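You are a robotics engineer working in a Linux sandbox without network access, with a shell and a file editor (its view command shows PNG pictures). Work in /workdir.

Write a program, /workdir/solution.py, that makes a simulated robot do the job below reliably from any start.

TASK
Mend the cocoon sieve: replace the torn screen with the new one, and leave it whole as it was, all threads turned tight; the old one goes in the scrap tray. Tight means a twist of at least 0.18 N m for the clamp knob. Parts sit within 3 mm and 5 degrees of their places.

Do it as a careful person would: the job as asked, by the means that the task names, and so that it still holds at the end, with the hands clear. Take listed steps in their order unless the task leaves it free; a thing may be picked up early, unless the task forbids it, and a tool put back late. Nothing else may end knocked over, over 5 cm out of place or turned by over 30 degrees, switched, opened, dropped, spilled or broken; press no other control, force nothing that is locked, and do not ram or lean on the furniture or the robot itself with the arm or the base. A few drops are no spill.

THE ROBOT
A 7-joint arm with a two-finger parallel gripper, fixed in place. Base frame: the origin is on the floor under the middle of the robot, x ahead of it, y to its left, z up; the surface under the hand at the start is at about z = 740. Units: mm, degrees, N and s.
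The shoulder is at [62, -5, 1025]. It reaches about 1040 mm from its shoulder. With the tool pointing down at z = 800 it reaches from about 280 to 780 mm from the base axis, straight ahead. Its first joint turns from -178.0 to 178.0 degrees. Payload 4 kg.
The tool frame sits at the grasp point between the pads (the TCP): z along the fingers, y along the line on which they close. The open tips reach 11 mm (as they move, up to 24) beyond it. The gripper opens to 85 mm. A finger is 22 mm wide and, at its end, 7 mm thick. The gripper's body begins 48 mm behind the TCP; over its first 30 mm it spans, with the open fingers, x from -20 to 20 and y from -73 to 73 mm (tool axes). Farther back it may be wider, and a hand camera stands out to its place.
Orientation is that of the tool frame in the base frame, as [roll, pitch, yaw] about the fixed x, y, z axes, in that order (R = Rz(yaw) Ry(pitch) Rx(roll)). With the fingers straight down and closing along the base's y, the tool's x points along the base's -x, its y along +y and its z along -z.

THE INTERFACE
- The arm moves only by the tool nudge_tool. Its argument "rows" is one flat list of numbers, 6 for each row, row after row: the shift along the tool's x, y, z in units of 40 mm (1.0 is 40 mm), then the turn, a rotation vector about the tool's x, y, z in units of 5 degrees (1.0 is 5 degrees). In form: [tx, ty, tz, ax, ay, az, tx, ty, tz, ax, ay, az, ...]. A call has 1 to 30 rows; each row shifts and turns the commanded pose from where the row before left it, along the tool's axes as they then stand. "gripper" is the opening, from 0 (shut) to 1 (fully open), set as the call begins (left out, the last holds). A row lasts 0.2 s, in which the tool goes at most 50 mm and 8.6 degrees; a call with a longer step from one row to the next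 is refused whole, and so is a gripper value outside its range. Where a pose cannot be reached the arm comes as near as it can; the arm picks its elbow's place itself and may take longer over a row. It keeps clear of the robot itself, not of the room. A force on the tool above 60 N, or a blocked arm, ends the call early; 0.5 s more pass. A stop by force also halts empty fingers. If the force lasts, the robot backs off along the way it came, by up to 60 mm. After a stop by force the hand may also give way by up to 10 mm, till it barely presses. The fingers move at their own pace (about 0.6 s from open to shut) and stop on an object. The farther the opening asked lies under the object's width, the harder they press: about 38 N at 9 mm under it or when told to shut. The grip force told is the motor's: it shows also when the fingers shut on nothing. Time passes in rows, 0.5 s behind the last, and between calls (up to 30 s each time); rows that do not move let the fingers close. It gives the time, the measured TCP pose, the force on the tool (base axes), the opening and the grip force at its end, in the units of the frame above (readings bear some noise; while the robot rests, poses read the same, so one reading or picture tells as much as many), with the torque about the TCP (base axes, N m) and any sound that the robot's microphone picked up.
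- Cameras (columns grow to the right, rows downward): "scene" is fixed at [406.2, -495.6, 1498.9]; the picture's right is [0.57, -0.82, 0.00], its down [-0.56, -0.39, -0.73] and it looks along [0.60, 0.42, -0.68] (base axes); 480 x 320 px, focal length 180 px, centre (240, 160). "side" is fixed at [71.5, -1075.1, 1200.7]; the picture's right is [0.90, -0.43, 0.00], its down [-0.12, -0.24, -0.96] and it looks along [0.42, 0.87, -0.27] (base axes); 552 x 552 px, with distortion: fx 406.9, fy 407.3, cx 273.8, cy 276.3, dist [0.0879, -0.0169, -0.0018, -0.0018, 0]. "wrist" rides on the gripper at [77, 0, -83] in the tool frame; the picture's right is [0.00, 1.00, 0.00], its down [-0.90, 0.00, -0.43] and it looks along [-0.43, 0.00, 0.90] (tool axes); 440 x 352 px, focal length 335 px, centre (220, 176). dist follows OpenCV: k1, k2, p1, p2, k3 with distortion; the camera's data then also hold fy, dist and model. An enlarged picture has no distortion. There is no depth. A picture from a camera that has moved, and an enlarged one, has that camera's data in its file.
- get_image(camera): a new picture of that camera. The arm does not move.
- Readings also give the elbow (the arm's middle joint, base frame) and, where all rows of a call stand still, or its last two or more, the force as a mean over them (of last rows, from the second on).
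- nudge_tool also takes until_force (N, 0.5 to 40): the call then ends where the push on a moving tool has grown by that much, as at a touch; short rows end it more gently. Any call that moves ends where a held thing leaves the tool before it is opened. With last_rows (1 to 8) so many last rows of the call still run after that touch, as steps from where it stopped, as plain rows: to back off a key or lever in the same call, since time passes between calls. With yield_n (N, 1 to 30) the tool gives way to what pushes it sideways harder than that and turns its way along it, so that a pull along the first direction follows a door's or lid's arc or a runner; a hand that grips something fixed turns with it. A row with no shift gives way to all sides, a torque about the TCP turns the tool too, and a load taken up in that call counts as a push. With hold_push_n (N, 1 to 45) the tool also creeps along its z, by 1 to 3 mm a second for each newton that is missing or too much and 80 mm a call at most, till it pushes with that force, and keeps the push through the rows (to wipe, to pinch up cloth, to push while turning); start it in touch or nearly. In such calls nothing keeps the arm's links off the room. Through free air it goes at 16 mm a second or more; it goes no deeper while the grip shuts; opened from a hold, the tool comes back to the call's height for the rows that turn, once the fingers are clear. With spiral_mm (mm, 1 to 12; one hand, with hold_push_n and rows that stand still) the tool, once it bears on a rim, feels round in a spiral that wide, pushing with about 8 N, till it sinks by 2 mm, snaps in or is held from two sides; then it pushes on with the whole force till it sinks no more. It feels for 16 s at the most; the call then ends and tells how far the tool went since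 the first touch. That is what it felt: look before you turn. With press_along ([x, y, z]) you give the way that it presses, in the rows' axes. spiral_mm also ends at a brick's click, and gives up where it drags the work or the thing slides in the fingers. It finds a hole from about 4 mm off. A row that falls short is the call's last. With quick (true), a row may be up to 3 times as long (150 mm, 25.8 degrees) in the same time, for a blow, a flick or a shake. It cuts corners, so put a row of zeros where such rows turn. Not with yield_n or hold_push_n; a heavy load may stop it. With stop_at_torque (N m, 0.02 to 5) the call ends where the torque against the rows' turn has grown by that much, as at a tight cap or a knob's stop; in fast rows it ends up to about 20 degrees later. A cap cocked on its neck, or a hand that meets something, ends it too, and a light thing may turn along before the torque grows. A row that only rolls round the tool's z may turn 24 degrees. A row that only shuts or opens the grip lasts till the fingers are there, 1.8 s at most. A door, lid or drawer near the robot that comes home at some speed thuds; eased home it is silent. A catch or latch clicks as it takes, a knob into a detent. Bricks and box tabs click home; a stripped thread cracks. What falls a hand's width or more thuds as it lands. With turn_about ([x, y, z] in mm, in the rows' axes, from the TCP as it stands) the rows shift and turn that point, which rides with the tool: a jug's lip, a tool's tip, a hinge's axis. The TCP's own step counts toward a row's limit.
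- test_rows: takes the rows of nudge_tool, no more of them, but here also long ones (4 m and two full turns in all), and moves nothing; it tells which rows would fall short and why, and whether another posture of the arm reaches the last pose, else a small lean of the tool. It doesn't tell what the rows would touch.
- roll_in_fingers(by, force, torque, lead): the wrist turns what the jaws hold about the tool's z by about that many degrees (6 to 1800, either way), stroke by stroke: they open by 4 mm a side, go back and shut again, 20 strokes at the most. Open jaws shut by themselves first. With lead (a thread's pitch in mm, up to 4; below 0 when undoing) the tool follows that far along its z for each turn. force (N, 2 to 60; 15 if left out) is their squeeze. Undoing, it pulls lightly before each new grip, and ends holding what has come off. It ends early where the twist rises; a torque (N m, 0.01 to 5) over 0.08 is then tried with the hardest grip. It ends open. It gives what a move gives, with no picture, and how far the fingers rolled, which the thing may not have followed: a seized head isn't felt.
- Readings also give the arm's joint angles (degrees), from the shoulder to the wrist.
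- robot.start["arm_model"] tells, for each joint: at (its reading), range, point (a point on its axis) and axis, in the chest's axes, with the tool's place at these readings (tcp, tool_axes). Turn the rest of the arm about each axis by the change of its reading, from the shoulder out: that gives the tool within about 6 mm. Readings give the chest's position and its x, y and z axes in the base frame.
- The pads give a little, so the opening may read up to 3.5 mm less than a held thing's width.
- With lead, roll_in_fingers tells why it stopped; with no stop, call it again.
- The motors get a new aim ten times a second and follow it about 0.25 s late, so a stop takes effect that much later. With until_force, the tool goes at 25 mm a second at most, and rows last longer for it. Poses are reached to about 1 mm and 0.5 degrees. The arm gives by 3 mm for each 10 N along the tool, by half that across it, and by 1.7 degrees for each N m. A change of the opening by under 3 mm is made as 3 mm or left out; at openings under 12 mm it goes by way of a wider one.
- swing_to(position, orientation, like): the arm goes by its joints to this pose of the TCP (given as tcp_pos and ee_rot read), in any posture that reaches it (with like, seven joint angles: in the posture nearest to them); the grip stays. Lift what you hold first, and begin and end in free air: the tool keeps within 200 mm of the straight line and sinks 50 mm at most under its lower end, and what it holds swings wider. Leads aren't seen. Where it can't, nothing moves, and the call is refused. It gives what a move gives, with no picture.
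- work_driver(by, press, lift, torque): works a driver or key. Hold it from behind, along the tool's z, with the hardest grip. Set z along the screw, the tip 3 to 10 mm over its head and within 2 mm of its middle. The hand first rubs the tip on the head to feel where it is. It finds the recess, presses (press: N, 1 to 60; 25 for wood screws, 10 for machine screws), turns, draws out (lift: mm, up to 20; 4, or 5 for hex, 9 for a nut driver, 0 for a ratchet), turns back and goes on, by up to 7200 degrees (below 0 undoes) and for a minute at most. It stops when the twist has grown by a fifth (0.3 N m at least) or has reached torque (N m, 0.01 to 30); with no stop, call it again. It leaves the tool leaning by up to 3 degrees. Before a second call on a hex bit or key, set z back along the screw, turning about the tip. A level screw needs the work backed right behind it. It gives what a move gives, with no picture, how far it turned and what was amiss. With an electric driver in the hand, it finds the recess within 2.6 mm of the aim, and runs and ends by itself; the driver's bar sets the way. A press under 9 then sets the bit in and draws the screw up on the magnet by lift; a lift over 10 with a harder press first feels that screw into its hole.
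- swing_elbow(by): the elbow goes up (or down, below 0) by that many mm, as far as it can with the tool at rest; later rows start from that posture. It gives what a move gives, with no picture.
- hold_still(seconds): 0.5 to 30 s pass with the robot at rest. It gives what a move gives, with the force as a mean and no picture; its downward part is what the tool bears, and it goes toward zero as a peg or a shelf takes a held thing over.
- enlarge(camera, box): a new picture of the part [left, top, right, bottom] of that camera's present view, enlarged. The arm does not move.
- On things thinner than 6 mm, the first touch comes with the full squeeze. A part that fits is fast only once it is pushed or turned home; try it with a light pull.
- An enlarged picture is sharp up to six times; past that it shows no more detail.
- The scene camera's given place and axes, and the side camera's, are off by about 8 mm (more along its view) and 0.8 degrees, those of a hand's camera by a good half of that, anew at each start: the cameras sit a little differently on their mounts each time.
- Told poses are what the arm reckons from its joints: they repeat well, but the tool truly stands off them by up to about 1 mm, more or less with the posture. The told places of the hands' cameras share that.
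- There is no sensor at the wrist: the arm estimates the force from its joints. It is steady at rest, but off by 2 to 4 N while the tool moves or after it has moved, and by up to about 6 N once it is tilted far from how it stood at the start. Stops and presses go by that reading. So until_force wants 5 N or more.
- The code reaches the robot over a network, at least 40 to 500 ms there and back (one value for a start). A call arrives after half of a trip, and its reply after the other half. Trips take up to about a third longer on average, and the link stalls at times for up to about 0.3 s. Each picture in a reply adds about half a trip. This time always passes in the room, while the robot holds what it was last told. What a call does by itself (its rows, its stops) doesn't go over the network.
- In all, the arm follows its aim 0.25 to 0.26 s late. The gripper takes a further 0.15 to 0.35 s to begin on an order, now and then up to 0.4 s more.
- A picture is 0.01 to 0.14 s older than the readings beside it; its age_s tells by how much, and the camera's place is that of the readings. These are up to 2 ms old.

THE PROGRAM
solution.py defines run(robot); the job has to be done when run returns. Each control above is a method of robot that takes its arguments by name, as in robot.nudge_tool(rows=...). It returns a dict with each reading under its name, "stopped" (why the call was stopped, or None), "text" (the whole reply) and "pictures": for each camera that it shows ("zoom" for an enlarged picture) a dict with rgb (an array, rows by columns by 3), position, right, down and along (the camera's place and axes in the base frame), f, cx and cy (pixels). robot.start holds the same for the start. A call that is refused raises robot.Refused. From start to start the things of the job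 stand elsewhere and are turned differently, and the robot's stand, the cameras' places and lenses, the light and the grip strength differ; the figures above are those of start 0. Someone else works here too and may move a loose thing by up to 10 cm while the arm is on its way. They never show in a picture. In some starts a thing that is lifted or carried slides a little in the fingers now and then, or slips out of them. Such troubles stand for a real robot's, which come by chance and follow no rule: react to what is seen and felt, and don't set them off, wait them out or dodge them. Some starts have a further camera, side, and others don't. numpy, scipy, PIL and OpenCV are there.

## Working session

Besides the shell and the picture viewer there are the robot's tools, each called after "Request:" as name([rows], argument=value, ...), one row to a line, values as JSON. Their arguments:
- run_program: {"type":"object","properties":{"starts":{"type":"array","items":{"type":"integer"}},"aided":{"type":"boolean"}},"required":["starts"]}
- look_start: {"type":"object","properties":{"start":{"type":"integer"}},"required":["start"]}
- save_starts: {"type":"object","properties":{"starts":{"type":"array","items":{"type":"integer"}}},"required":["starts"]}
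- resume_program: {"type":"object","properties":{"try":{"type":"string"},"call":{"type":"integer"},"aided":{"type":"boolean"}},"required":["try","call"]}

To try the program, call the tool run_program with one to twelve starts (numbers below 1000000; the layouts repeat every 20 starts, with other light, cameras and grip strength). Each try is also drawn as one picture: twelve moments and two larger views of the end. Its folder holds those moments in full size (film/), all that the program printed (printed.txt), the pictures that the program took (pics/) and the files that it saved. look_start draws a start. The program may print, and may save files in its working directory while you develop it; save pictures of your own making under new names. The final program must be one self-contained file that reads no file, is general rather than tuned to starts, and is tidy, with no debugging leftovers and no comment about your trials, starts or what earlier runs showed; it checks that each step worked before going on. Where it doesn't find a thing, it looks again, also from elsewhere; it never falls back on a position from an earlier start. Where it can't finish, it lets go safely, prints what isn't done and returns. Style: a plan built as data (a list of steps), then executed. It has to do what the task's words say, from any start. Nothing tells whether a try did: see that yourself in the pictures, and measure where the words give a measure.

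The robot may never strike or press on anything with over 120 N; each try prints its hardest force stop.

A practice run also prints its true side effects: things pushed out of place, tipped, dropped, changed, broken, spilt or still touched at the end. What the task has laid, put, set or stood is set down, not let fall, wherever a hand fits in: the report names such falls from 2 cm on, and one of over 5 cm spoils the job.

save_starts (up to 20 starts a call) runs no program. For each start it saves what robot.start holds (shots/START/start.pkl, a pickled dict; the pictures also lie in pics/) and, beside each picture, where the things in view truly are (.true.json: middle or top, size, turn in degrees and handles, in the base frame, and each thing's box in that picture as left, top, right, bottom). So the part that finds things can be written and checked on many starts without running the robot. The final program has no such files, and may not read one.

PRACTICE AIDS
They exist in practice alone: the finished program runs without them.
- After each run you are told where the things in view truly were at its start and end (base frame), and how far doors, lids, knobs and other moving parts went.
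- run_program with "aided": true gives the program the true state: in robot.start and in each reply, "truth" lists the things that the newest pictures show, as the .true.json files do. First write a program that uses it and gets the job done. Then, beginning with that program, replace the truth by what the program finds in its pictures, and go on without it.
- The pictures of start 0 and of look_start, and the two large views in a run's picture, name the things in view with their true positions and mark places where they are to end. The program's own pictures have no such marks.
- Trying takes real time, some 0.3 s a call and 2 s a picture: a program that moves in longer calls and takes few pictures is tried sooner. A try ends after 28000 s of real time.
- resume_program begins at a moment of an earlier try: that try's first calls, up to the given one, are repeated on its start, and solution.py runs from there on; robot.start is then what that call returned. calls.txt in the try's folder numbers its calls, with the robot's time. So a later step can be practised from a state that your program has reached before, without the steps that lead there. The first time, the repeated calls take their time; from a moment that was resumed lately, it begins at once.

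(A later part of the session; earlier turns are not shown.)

```bash
cd /workdir; cat > mont.py <<'E'
import cv2,numpy as np,sys
for cam,cols in (('scene',4),('side',4)):
  for part in (0,1):
    ims=[cv2.imread(f'shots/{s}/pics/000_{cam}.png') for s in range(part*12,min(20,part*12+12))]
    H=max(i.shape[0] for i in ims);W=max(i.shape[1] for i in ims)
    ims=[cv2.copyMakeBorder(i,0,H-i.shape[0],0,W-i.shape[1],cv2.BORDER_CONSTANT) for i in ims]
    while len(ims)%cols: ims.append(ims[0]*0)
    cv2.imwrite(f'm_{cam}{part}.png',np.vstack([np.hstack(ims[i:i+cols]) for i in range(0,len(ims),cols)]))
E
python3 mont.py; for s in $(seq 0 19); do cat shots/$s/pics/000_scene.json; echo; done;  for s in $(seq 0 19); do cat shots/$s/pics/000_wrist.json; echo; done
```

```text
{"position": [406.2, -495.6, 1498.9], "right": [0.5737, -0.8191, 0.0], "down": [-0.5589, -0.3915, -0.731], "along": [0.5988, 0.4193, -0.6824], "f": 180.1, "cx": 240.0, "cy": 160.0, "age_s": 0.093}
{"position": [58.4, -499.1, 1499.9], "right": [0.1069, -0.9943, 0.0], "down": [-0.5977, -0.0643, -0.7991], "along": [0.7945, 0.0854, -0.6012], "f": 235.9, "cx": 240.0, "cy": 160.0, "age_s": 0.09}
{"position": [222.9, -644.2, 1497.9], "right": [0.89, -0.4559, 0.0], "down": [-0.3564, -0.6958, -0.6235], "along": [0.2843, 0.555, -0.7818], "f": 228.4, "cx": 240.0, "cy": 160.0, "age_s": 0.052}
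{"position": [56.0, 496.3, 1498.4], "right": [-0.5253, -0.8509, 0.0], "down": [-0.6263, 0.3867, -0.6769], "along": [0.576, -0.3556, -0.7361], "f": 202.1, "cx": 240.0, "cy": 160.0, "age_s": 0.05}
{"position": [400.8, 494.8, 1497.0], "right": [-0.9901, -0.1404, 0.0], "down": [-0.1214, 0.856, -0.5026], "along": [0.0706, -0.4976, -0.8645], "f": 193.0, "cx": 240.0, "cy": 160.0, "age_s": 0.066}
{"position": [403.2, -495.3, 1497.4], "right": [0.824, -0.5666, 0.0], "down": [-0.4767, -0.6933, -0.5405], "along": [0.3063, 0.4454, -0.8413], "f": 182.5, "cx": 240.0, "cy": 160.0, "age_s": 0.021}
{"position": [401.2, -494.1, 1497.6], "right": [0.9773, -0.2116, 0.0], "down": [-0.1733, -0.8005, -0.5738], "along": [0.1214, 0.5608, -0.819], "f": 193.7, "cx": 240.0, "cy": 160.0, "age_s": 0.087}
{"position": [220.5, -493.2, 1498.1], "right": [0.9963, -0.0858, 0.0], "down": [-0.0651, -0.7565, -0.6508], "along": [0.0558, 0.6484, -0.7593], "f": 246.5, "cx": 240.0, "cy": 160.0, "age_s": 0.037}
{"position": [399.9, -496.3, 1496.3], "right": [0.9996, 0.0278, 0.0], "down": [0.026, -0.9352, -0.3532], "along": [-0.0098, 0.353, -0.9356], "f": 241.1, "cx": 240.0, "cy": 160.0, "age_s": 0.062}
{"position": [402.8, 492.6, 1499.1], "right": [-0.9362, -0.3515, 0.0], "down": [-0.2331, 0.6208, -0.7485], "along": [0.2631, -0.7008, -0.6631], "f": 222.1, "cx": 240.0, "cy": 160.0, "age_s": 0.072}
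{"position": [399.0, -496.6, 1496.2], "right": [0.9574, 0.2889, 0.0], "down": [0.2719, -0.9009, -0.3382], "along": [-0.0977, 0.3238, -0.9411], "f": 212.6, "cx": 240.0, "cy": 160.0, "age_s": 0.087}
{"position": [220.9, -494.8, 1337.1], "right": [0.984, -0.1783, 0.0], "down": [-0.154, -0.8502, -0.5034], "along": [0.0897, 0.4953, -0.8641], "f": 192.8, "cx": 240.0, "cy": 160.0, "age_s": 0.05}
{"position": [225.9, -495.7, 1498.6], "right": [0.5867, -0.8098, 0.0], "down": [-0.5856, -0.4242, -0.6908], "along": [0.5594, 0.4053, -0.7231], "f": 217.1, "cx": 240.0, "cy": 160.0, "age_s": 0.077}
{"position": [403.4, 645.1, 1497.6], "right": [-0.8253, -0.5647, 0.0], "down": [-0.4644, 0.6787, -0.5689], "along": [0.3212, -0.4695, -0.8224], "f": 182.9, "cx": 240.0, "cy": 160.0, "age_s": 0.069}
{"position": [399.5, -645.4, 1496.8], "right": [0.9947, 0.1031, 0.0], "down": [0.0926, -0.8935, -0.4394], "along": [-0.0453, 0.437, -0.8983], "f": 249.1, "cx": 240.0, "cy": 160.0, "age_s": 0.023}
{"position": [58.3, -497.4, 1500.3], "right": [0.2997, -0.954, 0.0], "down": [-0.5376, -0.1689, -0.8261], "along": [0.7881, 0.2476, -0.5636], "f": 231.6, "cx": 240.0, "cy": 160.0, "age_s": 0.096}
{"position": [59.3, 497.8, 1502.0], "right": [-0.2303, -0.9731, 0.0], "down": [-0.3822, 0.0904, -0.9197], "along": [0.8949, -0.2118, -0.3927], "f": 188.8, "cx": 240.0, "cy": 160.0, "age_s": 0.107}
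{"position": [226.7, -494.9, 1339.8], "right": [0.6064, -0.7952, 0.0], "down": [-0.4764, -0.3632, -0.8007], "along": [0.6367, 0.4855, -0.599], "f": 207.4, "cx": 240.0, "cy": 160.0, "age_s": 0.029}
{"position": [225.1, -496.4, 1497.7], "right": [0.5781, -0.8159, 0.0], "down": [-0.6553, -0.4643, -0.5958], "along": [0.4861, 0.3444, -0.8032], "f": 219.8, "cx": 240.0, "cy": 160.0, "age_s": 0.069}
{"position": [403.6, 492.3, 1500.0], "right": [-0.9068, -0.4216, 0.0], "down": [-0.2505, 0.5388, -0.8043], "along": [0.3391, -0.7294, -0.5942], "f": 191.7, "cx": 240.0, "cy": 160.0, "age_s": 0.103}
{"position": [300.5, 261.7, 1165.0], "right": [-0.0004, 1.0, 0.0001], "down": [0.9031, 0.0004, 0.4294], "along": [0.4294, 0.0003, -0.9031], "f": 334.9, "cx": 220.0, "cy": 176.0, "age_s": 0.044}
{"position": [383.4, 3.2, 1162.4], "right": [-0.0005, 1.0, -0.0003], "down": [0.902, 0.0006, 0.4317], "along": [0.4317, -0.0, -0.902], "f": 334.9, "cx": 220.0, "cy": 176.0, "age_s": 0.05}
{"position": [80.9, -341.2, 1217.9], "right": [-0.0018, 1.0, 0.0001], "down": [0.9024, 0.0016, 0.4308], "along": [0.4308, 0.0008, -0.9024], "f": 334.9, "cx": 220.0, "cy": 176.0, "age_s": 0.037}
{"position": [422.8, -169.0, 1128.2], "right": [-0.0002, 1.0, 0.0002], "down": [0.9025, 0.0, 0.4308], "along": [0.4308, 0.0003, -0.9025], "f": 334.9, "cx": 220.0, "cy": 176.0, "age_s": 0.029}
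{"position": [373.7, 89.4, 1142.3], "right": [-0.0006, 1.0, 0.0002], "down": [0.9022, 0.0004, 0.4311], "along": [0.4311, 0.0004, -0.9022], "f": 334.9, "cx": 220.0, "cy": 176.0, "age_s": 0.03}
{"position": [371.2, 102.6, 1159.6], "right": [-0.0034, 1.0, -0.0011], "down": [0.9024, 0.0034, 0.4309], "along": [0.4309, 0.0005, -0.9024], "f": 334.9, "cx": 220.0, "cy": 176.0, "age_s": 0.04}
{"position": [360.0, 145.0, 1135.9], "right": [-0.0005, 1.0, 0.0009], "down": [0.9027, 0.0001, 0.4304], "along": [0.4304, 0.001, -0.9027], "f": 334.9, "cx": 220.0, "cy": 176.0, "age_s": 0.018}
{"position": [392.4, 273.9, 1148.5], "right": [-0.0008, 1.0, 0.0016], "down": [0.9025, 0.0, 0.4309], "along": [0.4309, 0.0018, -0.9025], "f": 334.9, "cx": 220.0, "cy": 176.0, "age_s": 0.027}
{"position": [201.1, -254.0, 1221.6], "right": [0.0032, 1.0, -0.0018], "down": [0.9025, -0.0021, 0.4305], "along": [0.4305, -0.0031, -0.9025], "f": 334.9, "cx": 220.0, "cy": 176.0, "age_s": 0.041}
{"position": [161.0, 291.5, 1196.3], "right": [0.0007, 1.0, -0.0008], "down": [0.9033, -0.0003, 0.4291], "along": [0.4291, -0.001, -0.9033], "f": 334.9, "cx": 220.0, "cy": 176.0, "age_s": 0.036}
{"position": [239.7, -326.6, 1208.3], "right": [-0.0004, 1.0, 0.0012], "down": [0.903, -0.0001, 0.4297], "along": [0.4297, 0.0012, -0.903], "f": 334.9, "cx": 220.0, "cy": 176.0, "age_s": 0.118}
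{"position": [99.9, -386.5, 1201.6], "right": [0.0012, 1.0, 0.0014], "down": [0.9019, -0.0017, 0.4319], "along": [0.4319, 0.0008, -0.9019], "f": 334.9, "cx": 220.0, "cy": 176.0, "age_s": 0.032}
{"position": [398.1, 264.7, 1136.7], "right": [-0.0018, 1.0, 0.0013], "down": [0.9019, 0.001, 0.4318], "along": [0.4318, 0.0019, -0.9019], "f": 334.9, "cx": 220.0, "cy": 176.0, "age_s": 0.051}
{"position": [405.0, -250.4, 1131.1], "right": [-0.0012, 1.0, 0.0015], "down": [0.9031, 0.0004, 0.4294], "along": [0.4294, 0.0018, -0.9031], "f": 334.9, "cx": 220.0, "cy": 176.0, "age_s": 0.05}
{"position": [112.0, -419.5, 1121.1], "right": [0.0001, 1.0, -0.0006], "down": [0.9024, 0.0002, 0.431], "along": [0.431, -0.0006, -0.9024], "f": 334.9, "cx": 220.0, "cy": 176.0, "age_s": 0.019}
{"position": [374.7, -85.2, 1169.3], "right": [-0.0003, 1.0, 0.0002], "down": [0.9039, 0.0002, 0.4278], "along": [0.4278, 0.0003, -0.9039], "f": 334.9, "cx": 220.0, "cy": 176.0, "age_s": 0.095}
{"position": [360.4, -322.7, 1172.7], "right": [-0.0019, 1.0, 0.0012], "down": [0.9014, 0.0012, 0.4331], "along": [0.4331, 0.0019, -0.9014], "f": 334.9, "cx": 220.0, "cy": 176.0, "age_s": 0.105}
{"position": [286.1, 224.5, 1226.8], "right": [0.0009, 1.0, -0.0011], "down": [0.9024, -0.0004, 0.4308], "along": [0.4308, -0.0015, -0.9024], "f": 334.9, "cx": 220.0, "cy": 176.0, "age_s": 0.028}
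{"position": [371.9, 101.3, 1179.0], "right": [-0.0, 1.0, 0.0002], "down": [0.9022, -0.0001, 0.4312], "along": [0.4312, 0.0002, -0.9022], "f": 334.9, "cx": 220.0, "cy": 176.0, "age_s": 0.047}
{"position": [226.8, -290.3, 1181.4], "right": [-0.001, 1.0, -0.0008], "down": [0.9027, 0.0012, 0.4303], "along": [0.4303, -0.0004, -0.9027], "f": 334.9, "cx": 220.0, "cy": 176.0, "age_s": 0.021}
```

View /workdir/m_scene0.png

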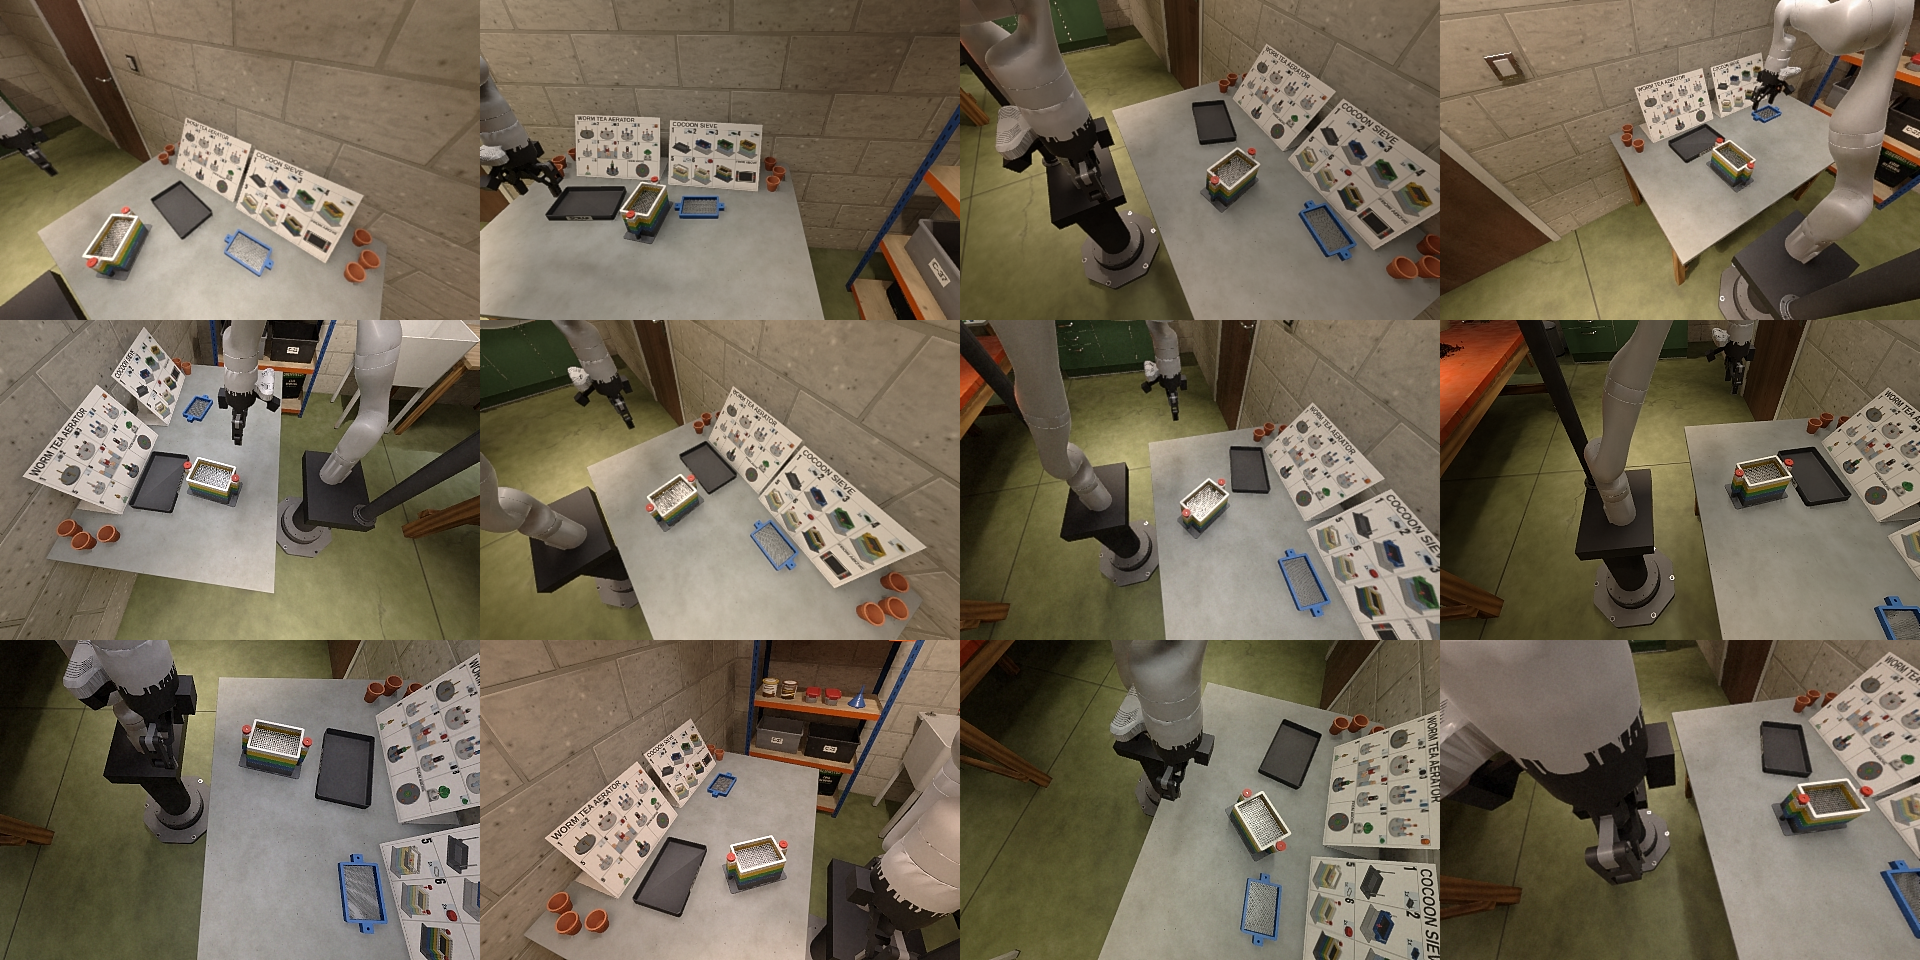

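View /workdir/m_side0.png

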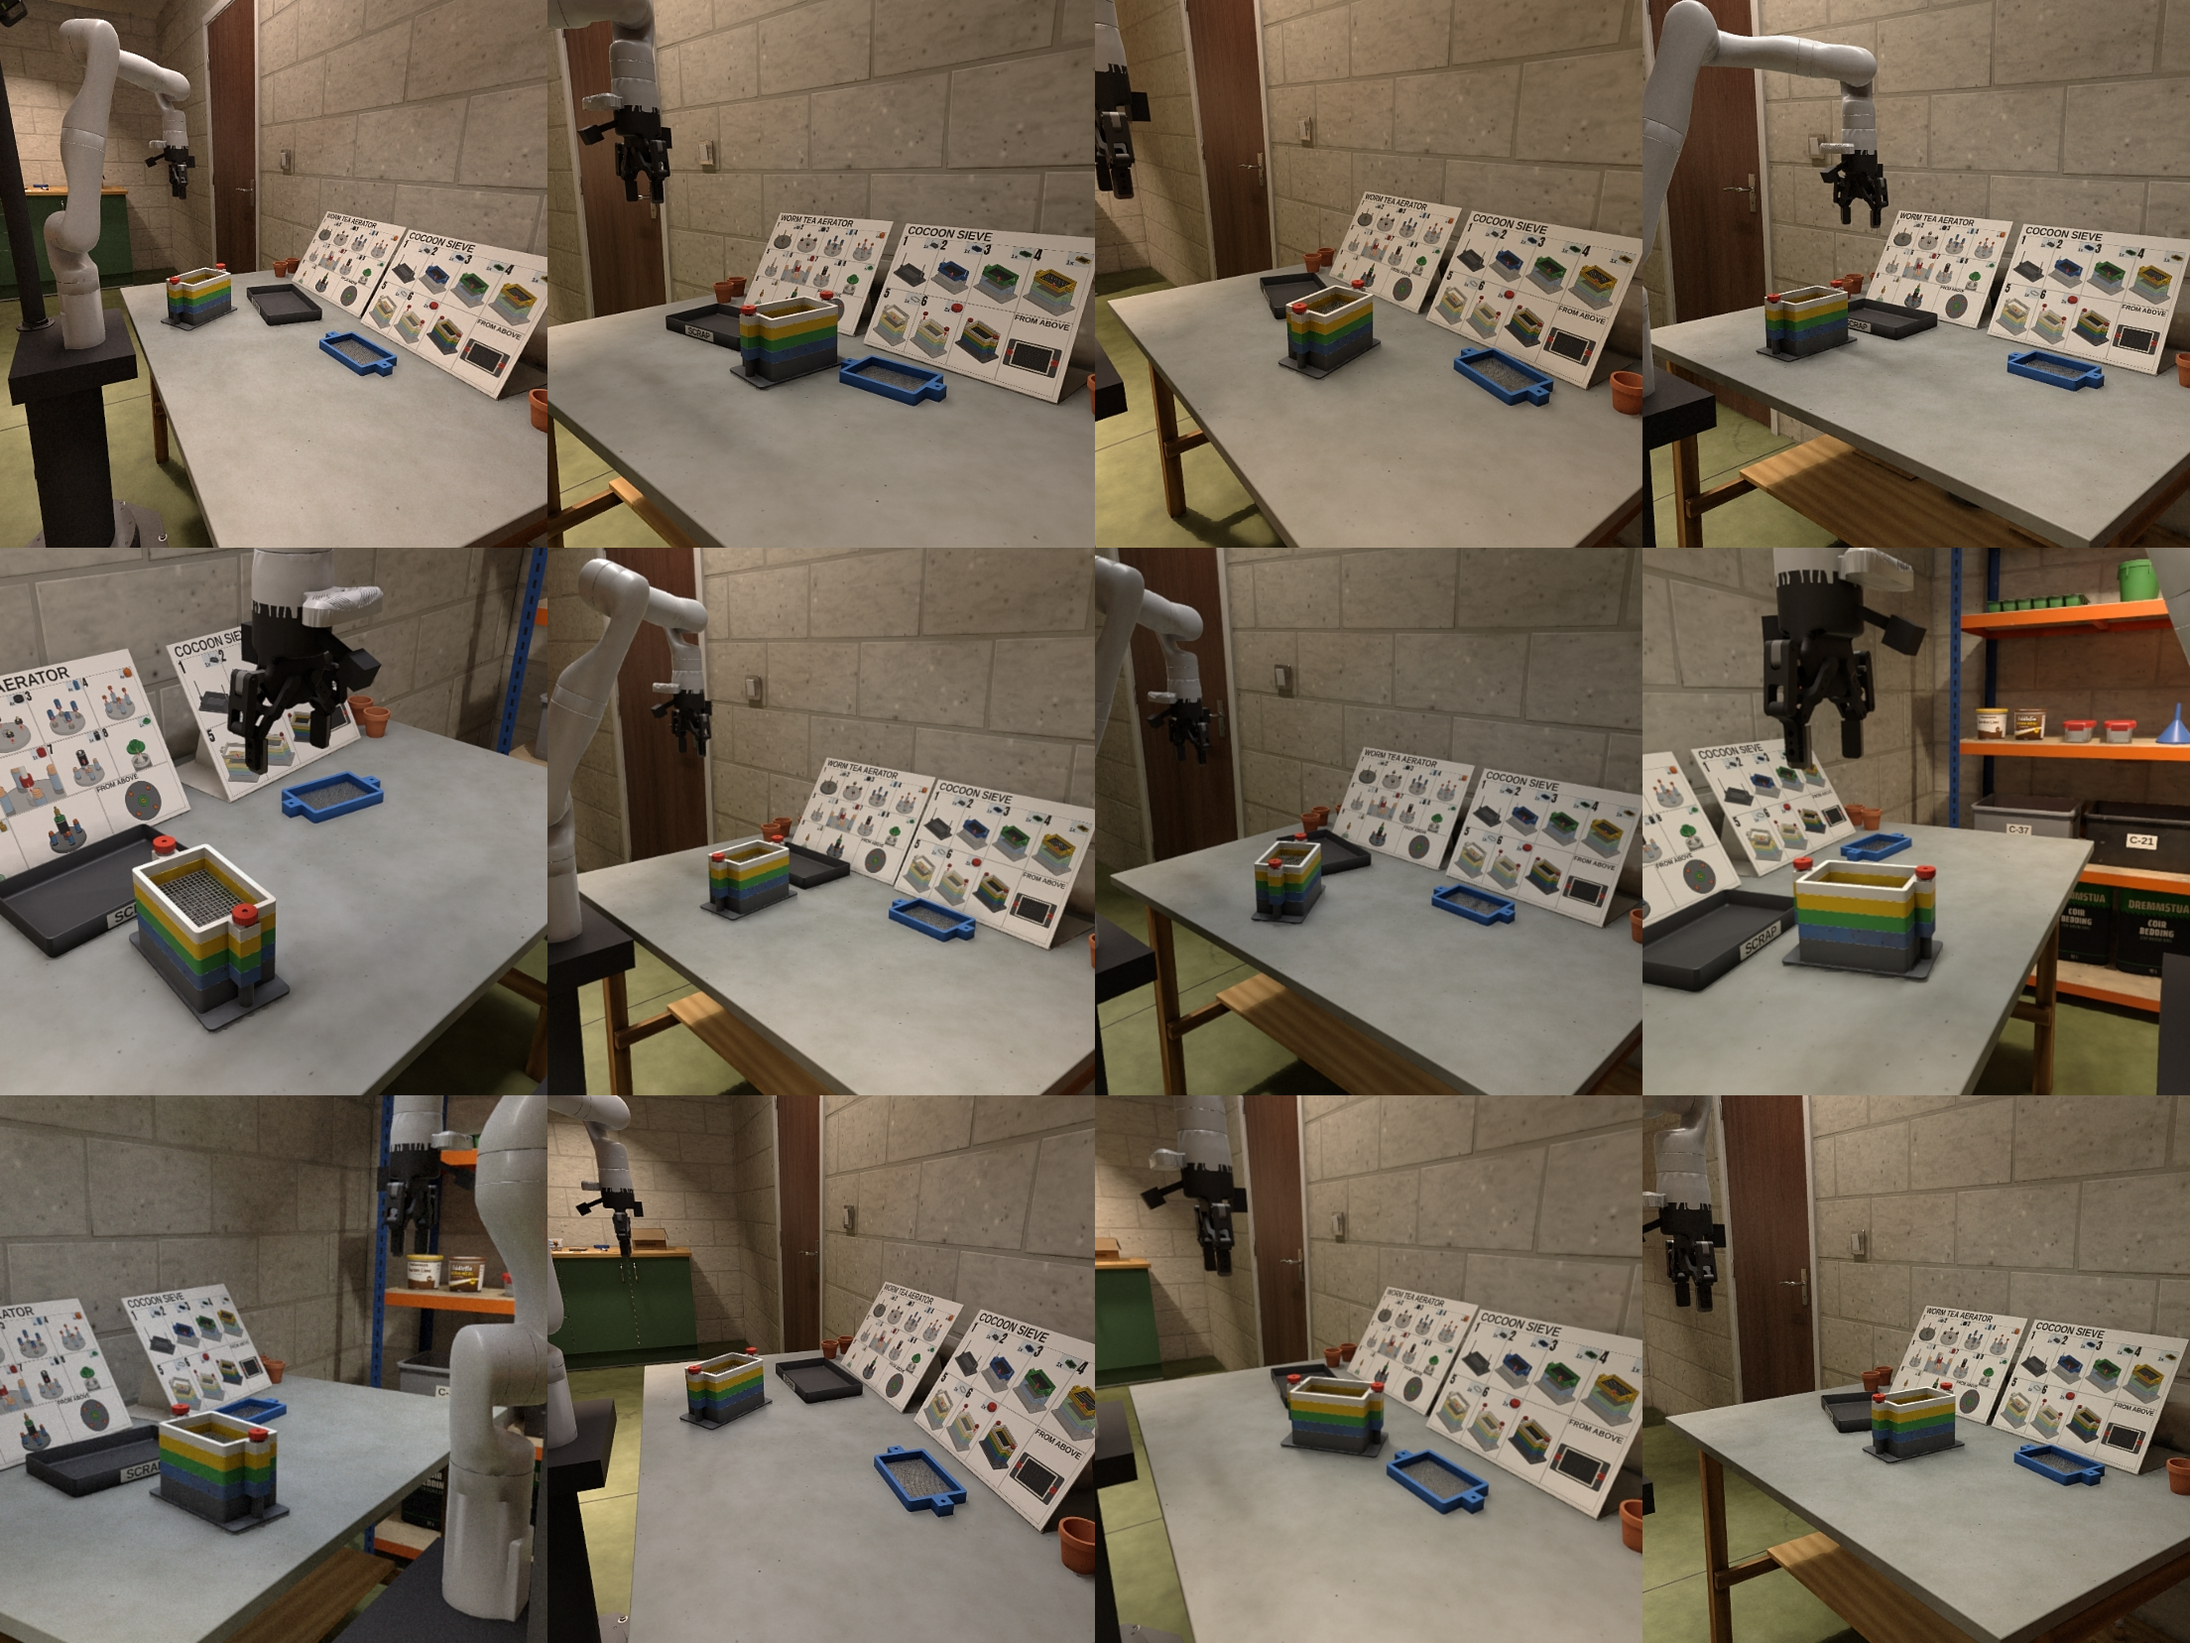

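```bash
cd /workdir; mkdir -p dev; cat > dev/base.py <<'E'
import numpy as np, cv2, pickle
from scipy.spatial.transform import Rotation as Rot

def pose(r):
    return np.array(r['tcp_pos'],float), Rot.from_euler('xyz',r['ee_rot'],degrees=True).as_matrix()
def down(yaw,tilt=0):
    # yaw: heading of the tool's -x
    return Rot.from_euler('z',yaw,degrees=True).as_matrix()@np.diag([-1.,1,-1])@Rot.from_euler('y',tilt,degrees=True).as_matrix()
def rows_to(p0,R0,p1,R1,step=40,turn=7.5):
    rv=Rot.from_matrix(R0.T@R1).as_rotvec()
    n=int(max(1,np.ceil(np.linalg.norm(p1-p0)/step),np.ceil(np.degrees(np.linalg.norm(rv))/turn)))
    rows=[];R=R0
    for i in range(n):
        rows.append(list(R.T@(p1-p0)/n/40)+list(np.degrees(rv)/n/5))
        R=R@Rot.from_rotvec(rv/n).as_matrix()
    return rows
class Arm:
    def __init__(s,robot):
        s.r=robot; s.last=robot.start
    def go(s,p,R=None,step=40,**kw):
        p0,R0=pose(s.last)
        if R is None: R=R0
        rows=rows_to(p0,R0,np.array(p,float),R,step)
        for i in range(0,len(rows),30):
            s.last=s.r.nudge_tool(rows=[float(v) for r in rows[i:i+30] for v in r],**kw)
        s.show('go',np.round(p,1))
        return s.last
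    def show(s,*a):
        l=s.last
        print(*a,'|t',l['time'],l['tcp_pos'],l['ee_rot'],'F',l['force'],'M',l['moment'],'w',l['width'],l['grasp_force'],'J',l['joint angles'],l['stopped'])
E
cat dev/base.py > solution.py; cat >> solution.py <<'E'
def run(robot):
    a=Arm(robot)
    print(robot.start.keys()); print(robot.start['truth'])
    r=robot.enlarge(camera='side',box=[360,225,552,417]); print(r['text'], r.keys(), {k:{kk:vv for kk,vv in v.items() if kk!='rgb'} for k,v in r['pictures'].items()})
    r=a.go([378,46,1082],down(0)); print(r['text'],r['pictures'].keys())
    r=a.go([378,46,980],down(29))
    robot.get_image(camera='wrist')
    robot.enlarge(camera='wrist',box=[110,0,330,176])
    r=a.go([378,46,1082],down(0))
    r=a.go([600,-361,1082],down(0))
    r=a.go([650,-361,1050],down(0,-30))
    robot.get_image(camera='wrist')
    robot.enlarge(camera='wrist',box=[0,0,440,352])
    r=a.go([642,-361,870],down(0))
    robot.get_image(camera='wrist')
    robot.enlarge(camera='wrist',box=[0,0,440,352])
E
```

```text
(no output)
```

Request:
run_program(starts=[0], aided=true)

```text
start 0: the program ran to its end; ended at 13 s after 13 calls; force stops 0; side effects: none; picture: runs/002_start0/film.png
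truly, at the start (base frame, mm): sieve pan middle [373.0, 46.0, 809.0], turned -151.0 degrees; new screen middle [642.0, -361.0, 751.0], turned -86.0 degrees; green screen middle [373.0, 46.0, 817.0], turned -151.0 degrees; yellow screen middle [373.0, 46.0, 839.0], turned -151.0 degrees; clamp frame middle [373.0, 46.0, 858.0], turned -151.0 degrees; clamp knob middle [454.0, 92.0, 873.0], turned -151.0 degrees; clamp knob middle [292.0, 1.0, 873.0], turned -151.0 degrees; torn screen middle [373.0, 46.0, 795.0], turned -151.0 degrees; scrap tray top [626.0, 6.0, 744.0], turned -99.0 degrees
truly, at the end (base frame, mm): sieve pan middle [373.0, 46.0, 809.0], turned -151.0 degrees; new screen middle [642.0, -361.0, 751.0], turned -86.0 degrees; green screen middle [373.0, 46.0, 817.0], turned -151.0 degrees; yellow screen middle [373.0, 46.0, 839.0], turned -151.0 degrees; clamp frame middle [373.0, 46.0, 858.0], turned -151.0 degrees; clamp knob middle [454.0, 92.0, 873.0], turned -151.0 degrees; clamp knob middle [292.0, 1.0, 873.0], turned -151.0 degrees; torn screen middle [373.0, 46.0, 795.0], turned -151.0 degrees; scrap tray top [626.0, 6.0, 744.0], turned -99.0 degrees; cocoon sieve leaflet middle [872.0, -414.0, 873.0], turned -90.0 degrees; scrap tray middle [626.0, 6.0, 757.0], turned -99.0 degrees
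 frame', 'centre': [373.0, 46.0, 858.0], 'size': [208.0, 110.0, 16.0], 'yaw': -151.0, 'tilt': 0, 'foot_top_z': [850.0, 866.0]}, {'name': 'clamp knob', 'centre': [454.0, 92.0, 873.0], 'size': [28.0, 28.0, 15.0], 'yaw': -151.0, 'tilt': 0, 'foot_top_z': [866.0, 881.0]}, {'name': 'clamp knob', 'centre': [292.0, 1.0, 873.0], 'size': [28.0, 28.0, 15.0], 'yaw': -151.0, 'tilt': 0, 'foot_top_z': [866.0, 881.0]}, {'name': 'torn screen', 'centre': [373.0, 46.0, 795.0], 'size': [208.0, 110.0, 22.0], 'yaw': -151.0, 'tilt': 0, 'foot_top_z': [784.0, 806.0]}, {'name': 'scrap tray', 'top': [626.0, 6.0, 744.0], 'size': [260.0, 160.0], 'yaw': -99.0}]
2.91 times; it has an f, cx and cy of its own dict_keys(['stopped', 'text', '2.91 times; it has an f, cx and cy of its own', 'truth', 'pictures']) {'zoom': {'position': array([   71.5, -1075.1,  1200.7]), 'right': array([ 0.9023, -0.4312,  0.    ]), 'down': array([-0.1165, -0.2438, -0.9628]), 'along': array([ 0.4152,  0.8687, -0.2702]), 'f': 1182.3, 'cx': -235.3, 'cy': 148.0, 'age_s': 0.11}}
go [ 378   46 1082] |t 2.0 [377.4, 45.9, 1081.7] [179.8, 0.0, -180.0] F [0.2, 0.2, 0.8] M [0.06, 0.03, 0.02] w 85.2 0.1 J [3.9, 1.6, -4.0, 98.3, -0.1, 80.1, 172.1] None
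time: 2.0
tcp_pos: [377.4, 45.9, 1081.7]
ee_rot: [179.8, 0.0, -180.0]
force: [0.2, 0.2, 0.8]
moment: [0.06, 0.03, 0.02]
width: 85.2
grasp_force: 0.1
joint angles: [3.9, 1.6, -4.0, 98.3, -0.1, 80.1, 172.1]
elbow: [72.0, -4.9, 1445.0]
joints allow a turn about the tool's z of: [340.0, 0.0]
chest position: [0.0, -0.1, 1024.7]
chest axes: [[1.0, 0.0, 0.0], [0.0, 1.0, 0.0], [0.0, 0.0, 1.0]] dict_keys([])
go [378  46 980] |t 4.6 [378.2, 46.2, 979.8] [-179.8, -0.1, -150.9] F [-0.7, 1.5, 0.1] M [-0.1, -0.13, -0.02] w 85.2 0.0 J [-50.3, 21.1, -75.6, 111.2, 22.8, 65.3, 174.8] None
go [ 378   46 1082] |t 6.5 [378.7, 45.5, 1082.8] [179.9, 0.1, 179.8] F [-0.8, -0.2, 1.0] M [0.11, -0.19, -0.06] w 85.2 0.0 J [-61.4, 15.8, -86.0, 96.6, 15.8, 82.4, 153.2] None
go [ 600 -361 1082] |t 9.8 [549.4, -267.8, 1081.0] [-179.7, 0.1, 179.9] F [-1.3, -0.1, 1.0] M [0.16, -0.26, 0.14] w 85.2 0.1 J [-51.7, 60.1, -101.8, 49.1, 73.2, 117.4, 175.3] None
go [ 650 -361 1050] |t 11.3 [592.8, -307.4, 1066.3] [180.0, 13.1, 179.7] F [-1.6, 0.3, 0.8] M [-0.05, -0.26, -0.07] w 85.2 0.1 J [-52.8, 72.2, -127.6, 54.2, 98.2, 117.5, 175.4] None
go [ 642 -361  870] |t 12.5 [594.2, -311.1, 1056.1] [-180.0, 12.5, 179.2] F [-1.0, 0.0, 0.9] M [0.04, -0.23, 0.0] w 85.2 0.2 J [-53.3, 72.3, -125.2, 54.2, 96.7, 116.1, 175.3] None
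```

```bash
cd /workdir; ls runs/002_start0 runs/002_start0/pics; cat runs/002_start0/calls.txt
```

```text
runs/002_start0:
calls.txt
film
film.png
pics
printed.txt
solution.py

runs/002_start0/pics:
000_scene.json
000_scene.png
000_side.json
000_side.png
000_wrist.json
000_wrist.png
001_zoom.json
001_zoom.png
004_wrist.json
004_wrist.png
005_zoom.json
005_zoom.png
010_wrist.json
010_wrist.png
011_zoom.json
011_zoom.png
014_wrist.json
014_wrist.png
015_zoom.json
015_zoom.png
1 0.1 s enlarge
2 2.0 s nudge_tool
3 4.6 s nudge_tool
4 4.7 s get_image
5 4.9 s enlarge
6 6.5 s nudge_tool
7 9.8 s nudge_tool
8 11.3 s nudge_tool
9 11.4 s get_image
10 11.6 s enlarge
11 12.5 s nudge_tool
12 12.7 s get_image
13 13.2 s enlarge
```

View /workdir/runs/002_start0/pics/001_zoom.png

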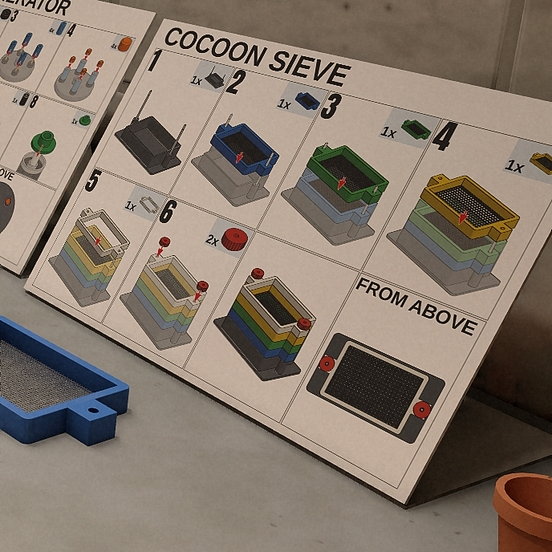

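View /workdir/runs/002_start0/pics/004_wrist.png

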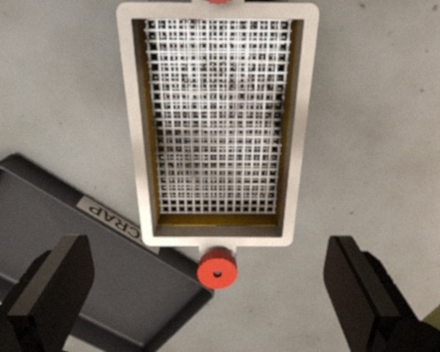

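View /workdir/runs/002_start0/pics/005_zoom.png

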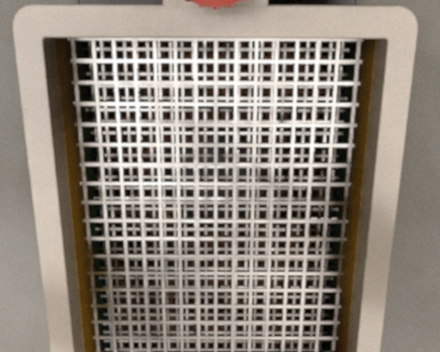

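View /workdir/runs/002_start0/pics/011_zoom.png

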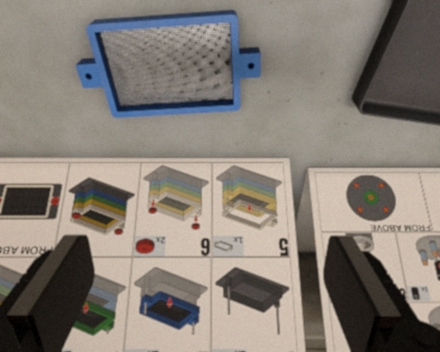

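```bash
cd /workdir; cat > dev/base.py <<'E'
import numpy as np, cv2, pickle
from scipy.spatial.transform import Rotation as Rot
def wrap(a): return (a+180)%360-180
def pose(r):
    return np.array(r['tcp_pos'],float), Rot.from_euler('xyz',r['ee_rot'],degrees=True).as_matrix()
def Rz(a): return Rot.from_euler('z',a,degrees=True).as_matrix()
def Ry(a): return Rot.from_euler('y',a,degrees=True).as_matrix()
def down(yaw,tilt=0):
    # yaw: heading of the tool's -x
    return Rz(yaw)@np.diag([-1.,1,-1])@Ry(tilt)
def az(p): return np.degrees(np.arctan2(p[1],p[0]-60))
def rows_of(poses):
    rows=[]
    for (p0,R0),(p1,R1) in zip(poses,poses[1:]):
        rows.append(list(R0.T@(p1-p0)/40)+list(np.degrees(Rot.from_matrix(R0.T@R1).as_rotvec())/5))
    return rows
class Arm:
    def __init__(s,robot):
        s.r=robot; s.last=robot.start; s.p,s.R=pose(s.last)
    def sync(s): s.p,s.R=pose(s.last)
    def path(s,p1,R1,step=40,turn=7.5):
        p0,R0=s.p,s.R
        D=Rot.from_matrix(R1@R0.T).as_quat()
        tw=wrap(np.degrees(2*np.arctan2(D[2],D[3])))
        q7=s.last['joint angles'][6]+tw-wrap(az(p1)-az(p0))
        if q7>180: tw-=360
        if q7<-180: tw+=360
        rv=Rot.from_matrix(R0.T@Rz(-tw)@R1).as_rotvec()
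        n=int(max(1,np.ceil(np.linalg.norm(p1-p0)/step),np.ceil(np.hypot(tw,np.degrees(np.linalg.norm(rv)))/turn)))
        return [(p0+(p1-p0)*t,Rz(tw*t)@R0@Rot.from_rotvec(rv*t).as_matrix()) for t in np.linspace(0,1,n+1)]
    def go(s,p=None,R=None,step=40,still=0,**kw):
        if R is None: R=s.R
        if p is None: p=s.p
        p=np.array(p,float)
        rows=rows_of(s.path(p,R,step))+[[0]*6]*still
        s.p,s.R=p,R
        for i in range(0,len(rows),30):
            s.last=s.r.nudge_tool(rows=[float(v) for r in rows[i:i+30] for v in r],**kw)
            if s.last['stopped']: s.sync(); break
        s.show('go',np.round(p,1),np.round(Rot.from_matrix(R).as_euler('xyz',degrees=True),1))
        return s.last
    def call(s,name,**kw):
        s.last=getattr(s.r,name)(**kw); s.show(name,kw); return s.last
    def show(s,*a):
        l=s.last
        extra=[x for x in l['text'].split('\n') if not x.startswith(('time','tcp_pos','ee_rot','force:','moment','width','grasp_f','joint','elbow','chest'))]
        print(*a,'|t',l['time'],l['tcp_pos'],l['ee_rot'],'F',l['force'],'M',l['moment'],'w',l['width'],l['grasp_force'],'J',l['joint angles'],l['stopped'],extra)
    def truth(s,*names):
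        r=s.r.get_image(camera='scene')
        for t in r['truth']:
            if any(n in t['name'] for n in names): print('   T',t['name'],t.get('centre'),t['yaw'],t.get('tilt'),t.get('foot_top_z'))
        return r['truth']
E
cat dev/base.py > solution.py; cat >> solution.py <<'E'
def run(robot):
    a=Arm(robot)
    K=np.array([454,92,873.])
    a.go([454,92,1000],down(-151)); a.call('hold_still',seconds=1)
    a.go([454,92,940]); a.call('hold_still',seconds=1)
    robot.get_image(camera='wrist')
    a.go([454,92,891],gripper=0.5,step=15); a.call('hold_still',seconds=1)
    robot.get_image(camera='wrist')
    robot.enlarge(camera='side',box=[177,222,269,314])
    for i in range(6):
        r=a.call('roll_in_fingers',by=-360,force=30,lead=-1.0)
        print(r['text'] if i==0 else '', list(r.keys()))
        a.truth('knob','pan')
        robot.get_image(camera='wrist')
        if r['width']<30: break
    robot.enlarge(camera='side',box=[177,222,269,314])
E
```

```text
(no output)
```

Request:
run_program(starts=[0], aided=true)

```text
start 0: the program ran to its end; ended at 232 s after 28 calls; force stops 0; side effects: none; picture: runs/003_start0/film.png
truly, at the start (base frame, mm): sieve pan middle [373.0, 46.0, 809.0], turned -151.0 degrees; new screen middle [642.0, -361.0, 751.0], turned -86.0 degrees; green screen middle [373.0, 46.0, 817.0], turned -151.0 degrees; yellow screen middle [373.0, 46.0, 839.0], turned -151.0 degrees; clamp frame middle [373.0, 46.0, 858.0], turned -151.0 degrees; clamp knob middle [454.0, 92.0, 873.0], turned -151.0 degrees; clamp knob middle [292.0, 1.0, 873.0], turned -151.0 degrees; torn screen middle [373.0, 46.0, 795.0], turned -151.0 degrees; scrap tray top [626.0, 6.0, 744.0], turned -99.0 degrees
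truly, at the end (base frame, mm): sieve pan middle [373.0, 47.0, 809.0], turned -151.0 degrees; new screen middle [642.0, -361.0, 751.0], turned -86.0 degrees; green screen middle [373.0, 47.0, 817.0], turned -151.0 degrees; yellow screen middle [373.0, 47.0, 839.0], turned -151.0 degrees; clamp frame middle [373.0, 47.0, 858.0], turned -151.0 degrees; clamp knob middle [454.0, 92.0, 879.0], turned -153.0 degrees; clamp knob middle [292.0, 1.0, 873.0], turned -151.0 degrees; torn screen middle [373.0, 47.0, 795.0], turned -151.0 degrees; scrap tray top [626.0, 6.0, 744.0], turned -99.0 degrees; scrap tray middle [626.0, 6.0, 757.0], turned -99.0 degrees; small clay pot middle [785.0, 330.0, 768.0], turned -90.0 degrees; aerator leaflet middle [889.0, 35.0, 873.0], turned -90.0 degrees
1, 1.21]', 'fingers rolled: -360.0', 'strokes: 3']
 ['stopped', 'text', 'time', 'tcp_pos', 'ee_rot', 'force', 'mean force', 'moment', 'width', 'grasp_force', 'joint angles', 'elbow', 'chest position', 'chest axes', 'fingers rolled', 'strokes', 'truth', 'pictures']
   T sieve pan [373.0, 46.0, 809.0] -151.0 0 [740.0, 878.0]
   T clamp knob [454.0, 92.0, 876.0] -152.0 0 [869.0, 884.0]
   T clamp knob [292.0, 1.0, 873.0] -151.0 0 [866.0, 881.0]
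roll_in_fingers {'by': -360, 'force': 30, 'lead': -1.0} |t 155.5 [453.6, 91.8, 896.6] [-179.9, 0.5, -151.4] F [-0.7, 0.6, 0.4] M [-0.04, -0.17, 0.01] w 41.6 0.0 J [-30.2, 42.6, -69.6, 106.4, 45.1, 63.9, 152.2] None ['mean force: [-0.74, 0.63, 0.42]', 'fingers rolled: -360.0', 'strokes: 3']
 ['stopped', 'text', 'time', 'tcp_pos', 'ee_rot', 'force', 'mean force', 'moment', 'width', 'grasp_force', 'joint angles', 'elbow', 'chest position', 'chest axes', 'fingers rolled', 'strokes', 'truth', 'pictures']
   T sieve pan [373.0, 46.0, 809.0] -151.0 0 [740.0, 878.0]
   T clamp knob [454.0, 92.0, 877.0] -152.0 0 [870.0, 885.0]
   T clamp knob [292.0, 1.0, 873.0] -151.0 0 [866.0, 881.0]
roll_in_fingers {'by': -360, 'force': 30, 'lead': -1.0} |t 193.1 [453.7, 91.8, 897.6] [179.4, 0.5, -151.3] F [-0.9, 0.5, 0.4] M [0.04, -0.22, 0.05] w 41.6 0.1 J [-31.0, 43.1, -70.5, 106.3, 45.0, 64.2, 152.5] None ['mean force: [-0.99, 0.53, 0.32]', 'fingers rolled: -360.0', 'strokes: 3']
 ['stopped', 'text', 'time', 'tcp_pos', 'ee_rot', 'force', 'mean force', 'moment', 'width', 'grasp_force', 'joint angles', 'elbow', 'chest position', 'chest axes', 'fingers rolled', 'strokes', 'truth', 'pictures']
   T sieve pan [373.0, 47.0, 809.0] -151.0 0 [740.0, 878.0]
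   T clamp knob [454.0, 92.0, 878.0] -152.0 0 [871.0, 886.0]
   T clamp knob [292.0, 1.0, 873.0] -151.0 0 [866.0, 881.0]
roll_in_fingers {'by': -360, 'force': 30, 'lead': -1.0} |t 231.1 [453.8, 91.9, 899.3] [179.4, 0.3, -151.5] F [-0.8, 0.1, 1.2] M [0.22, -0.18, 0.12] w 41.6 0.0 J [-30.0, 41.5, -68.2, 105.9, 42.9, 63.2, 154.3] None ['mean force: [-0.86, 0.07, 1.14]', 'fingers rolled: -360.0', 'strokes: 3']
 ['stopped', 'text', 'time', 'tcp_pos', 'ee_rot', 'force', 'mean force', 'moment', 'width', 'grasp_force', 'joint angles', 'elbow', 'chest position', 'chest axes', 'fingers rolled', 'strokes', 'truth', 'pictures']
   T sieve pan [373.0, 47.0, 809.0] -151.0 0 [740.0, 878.0]
   T clamp knob [454.0, 92.0, 879.0] -153.0 0 [872.0, 887.0]
   T clamp knob [292.0, 1.0, 873.0] -151.0 0 [866.0, 881.0]
```

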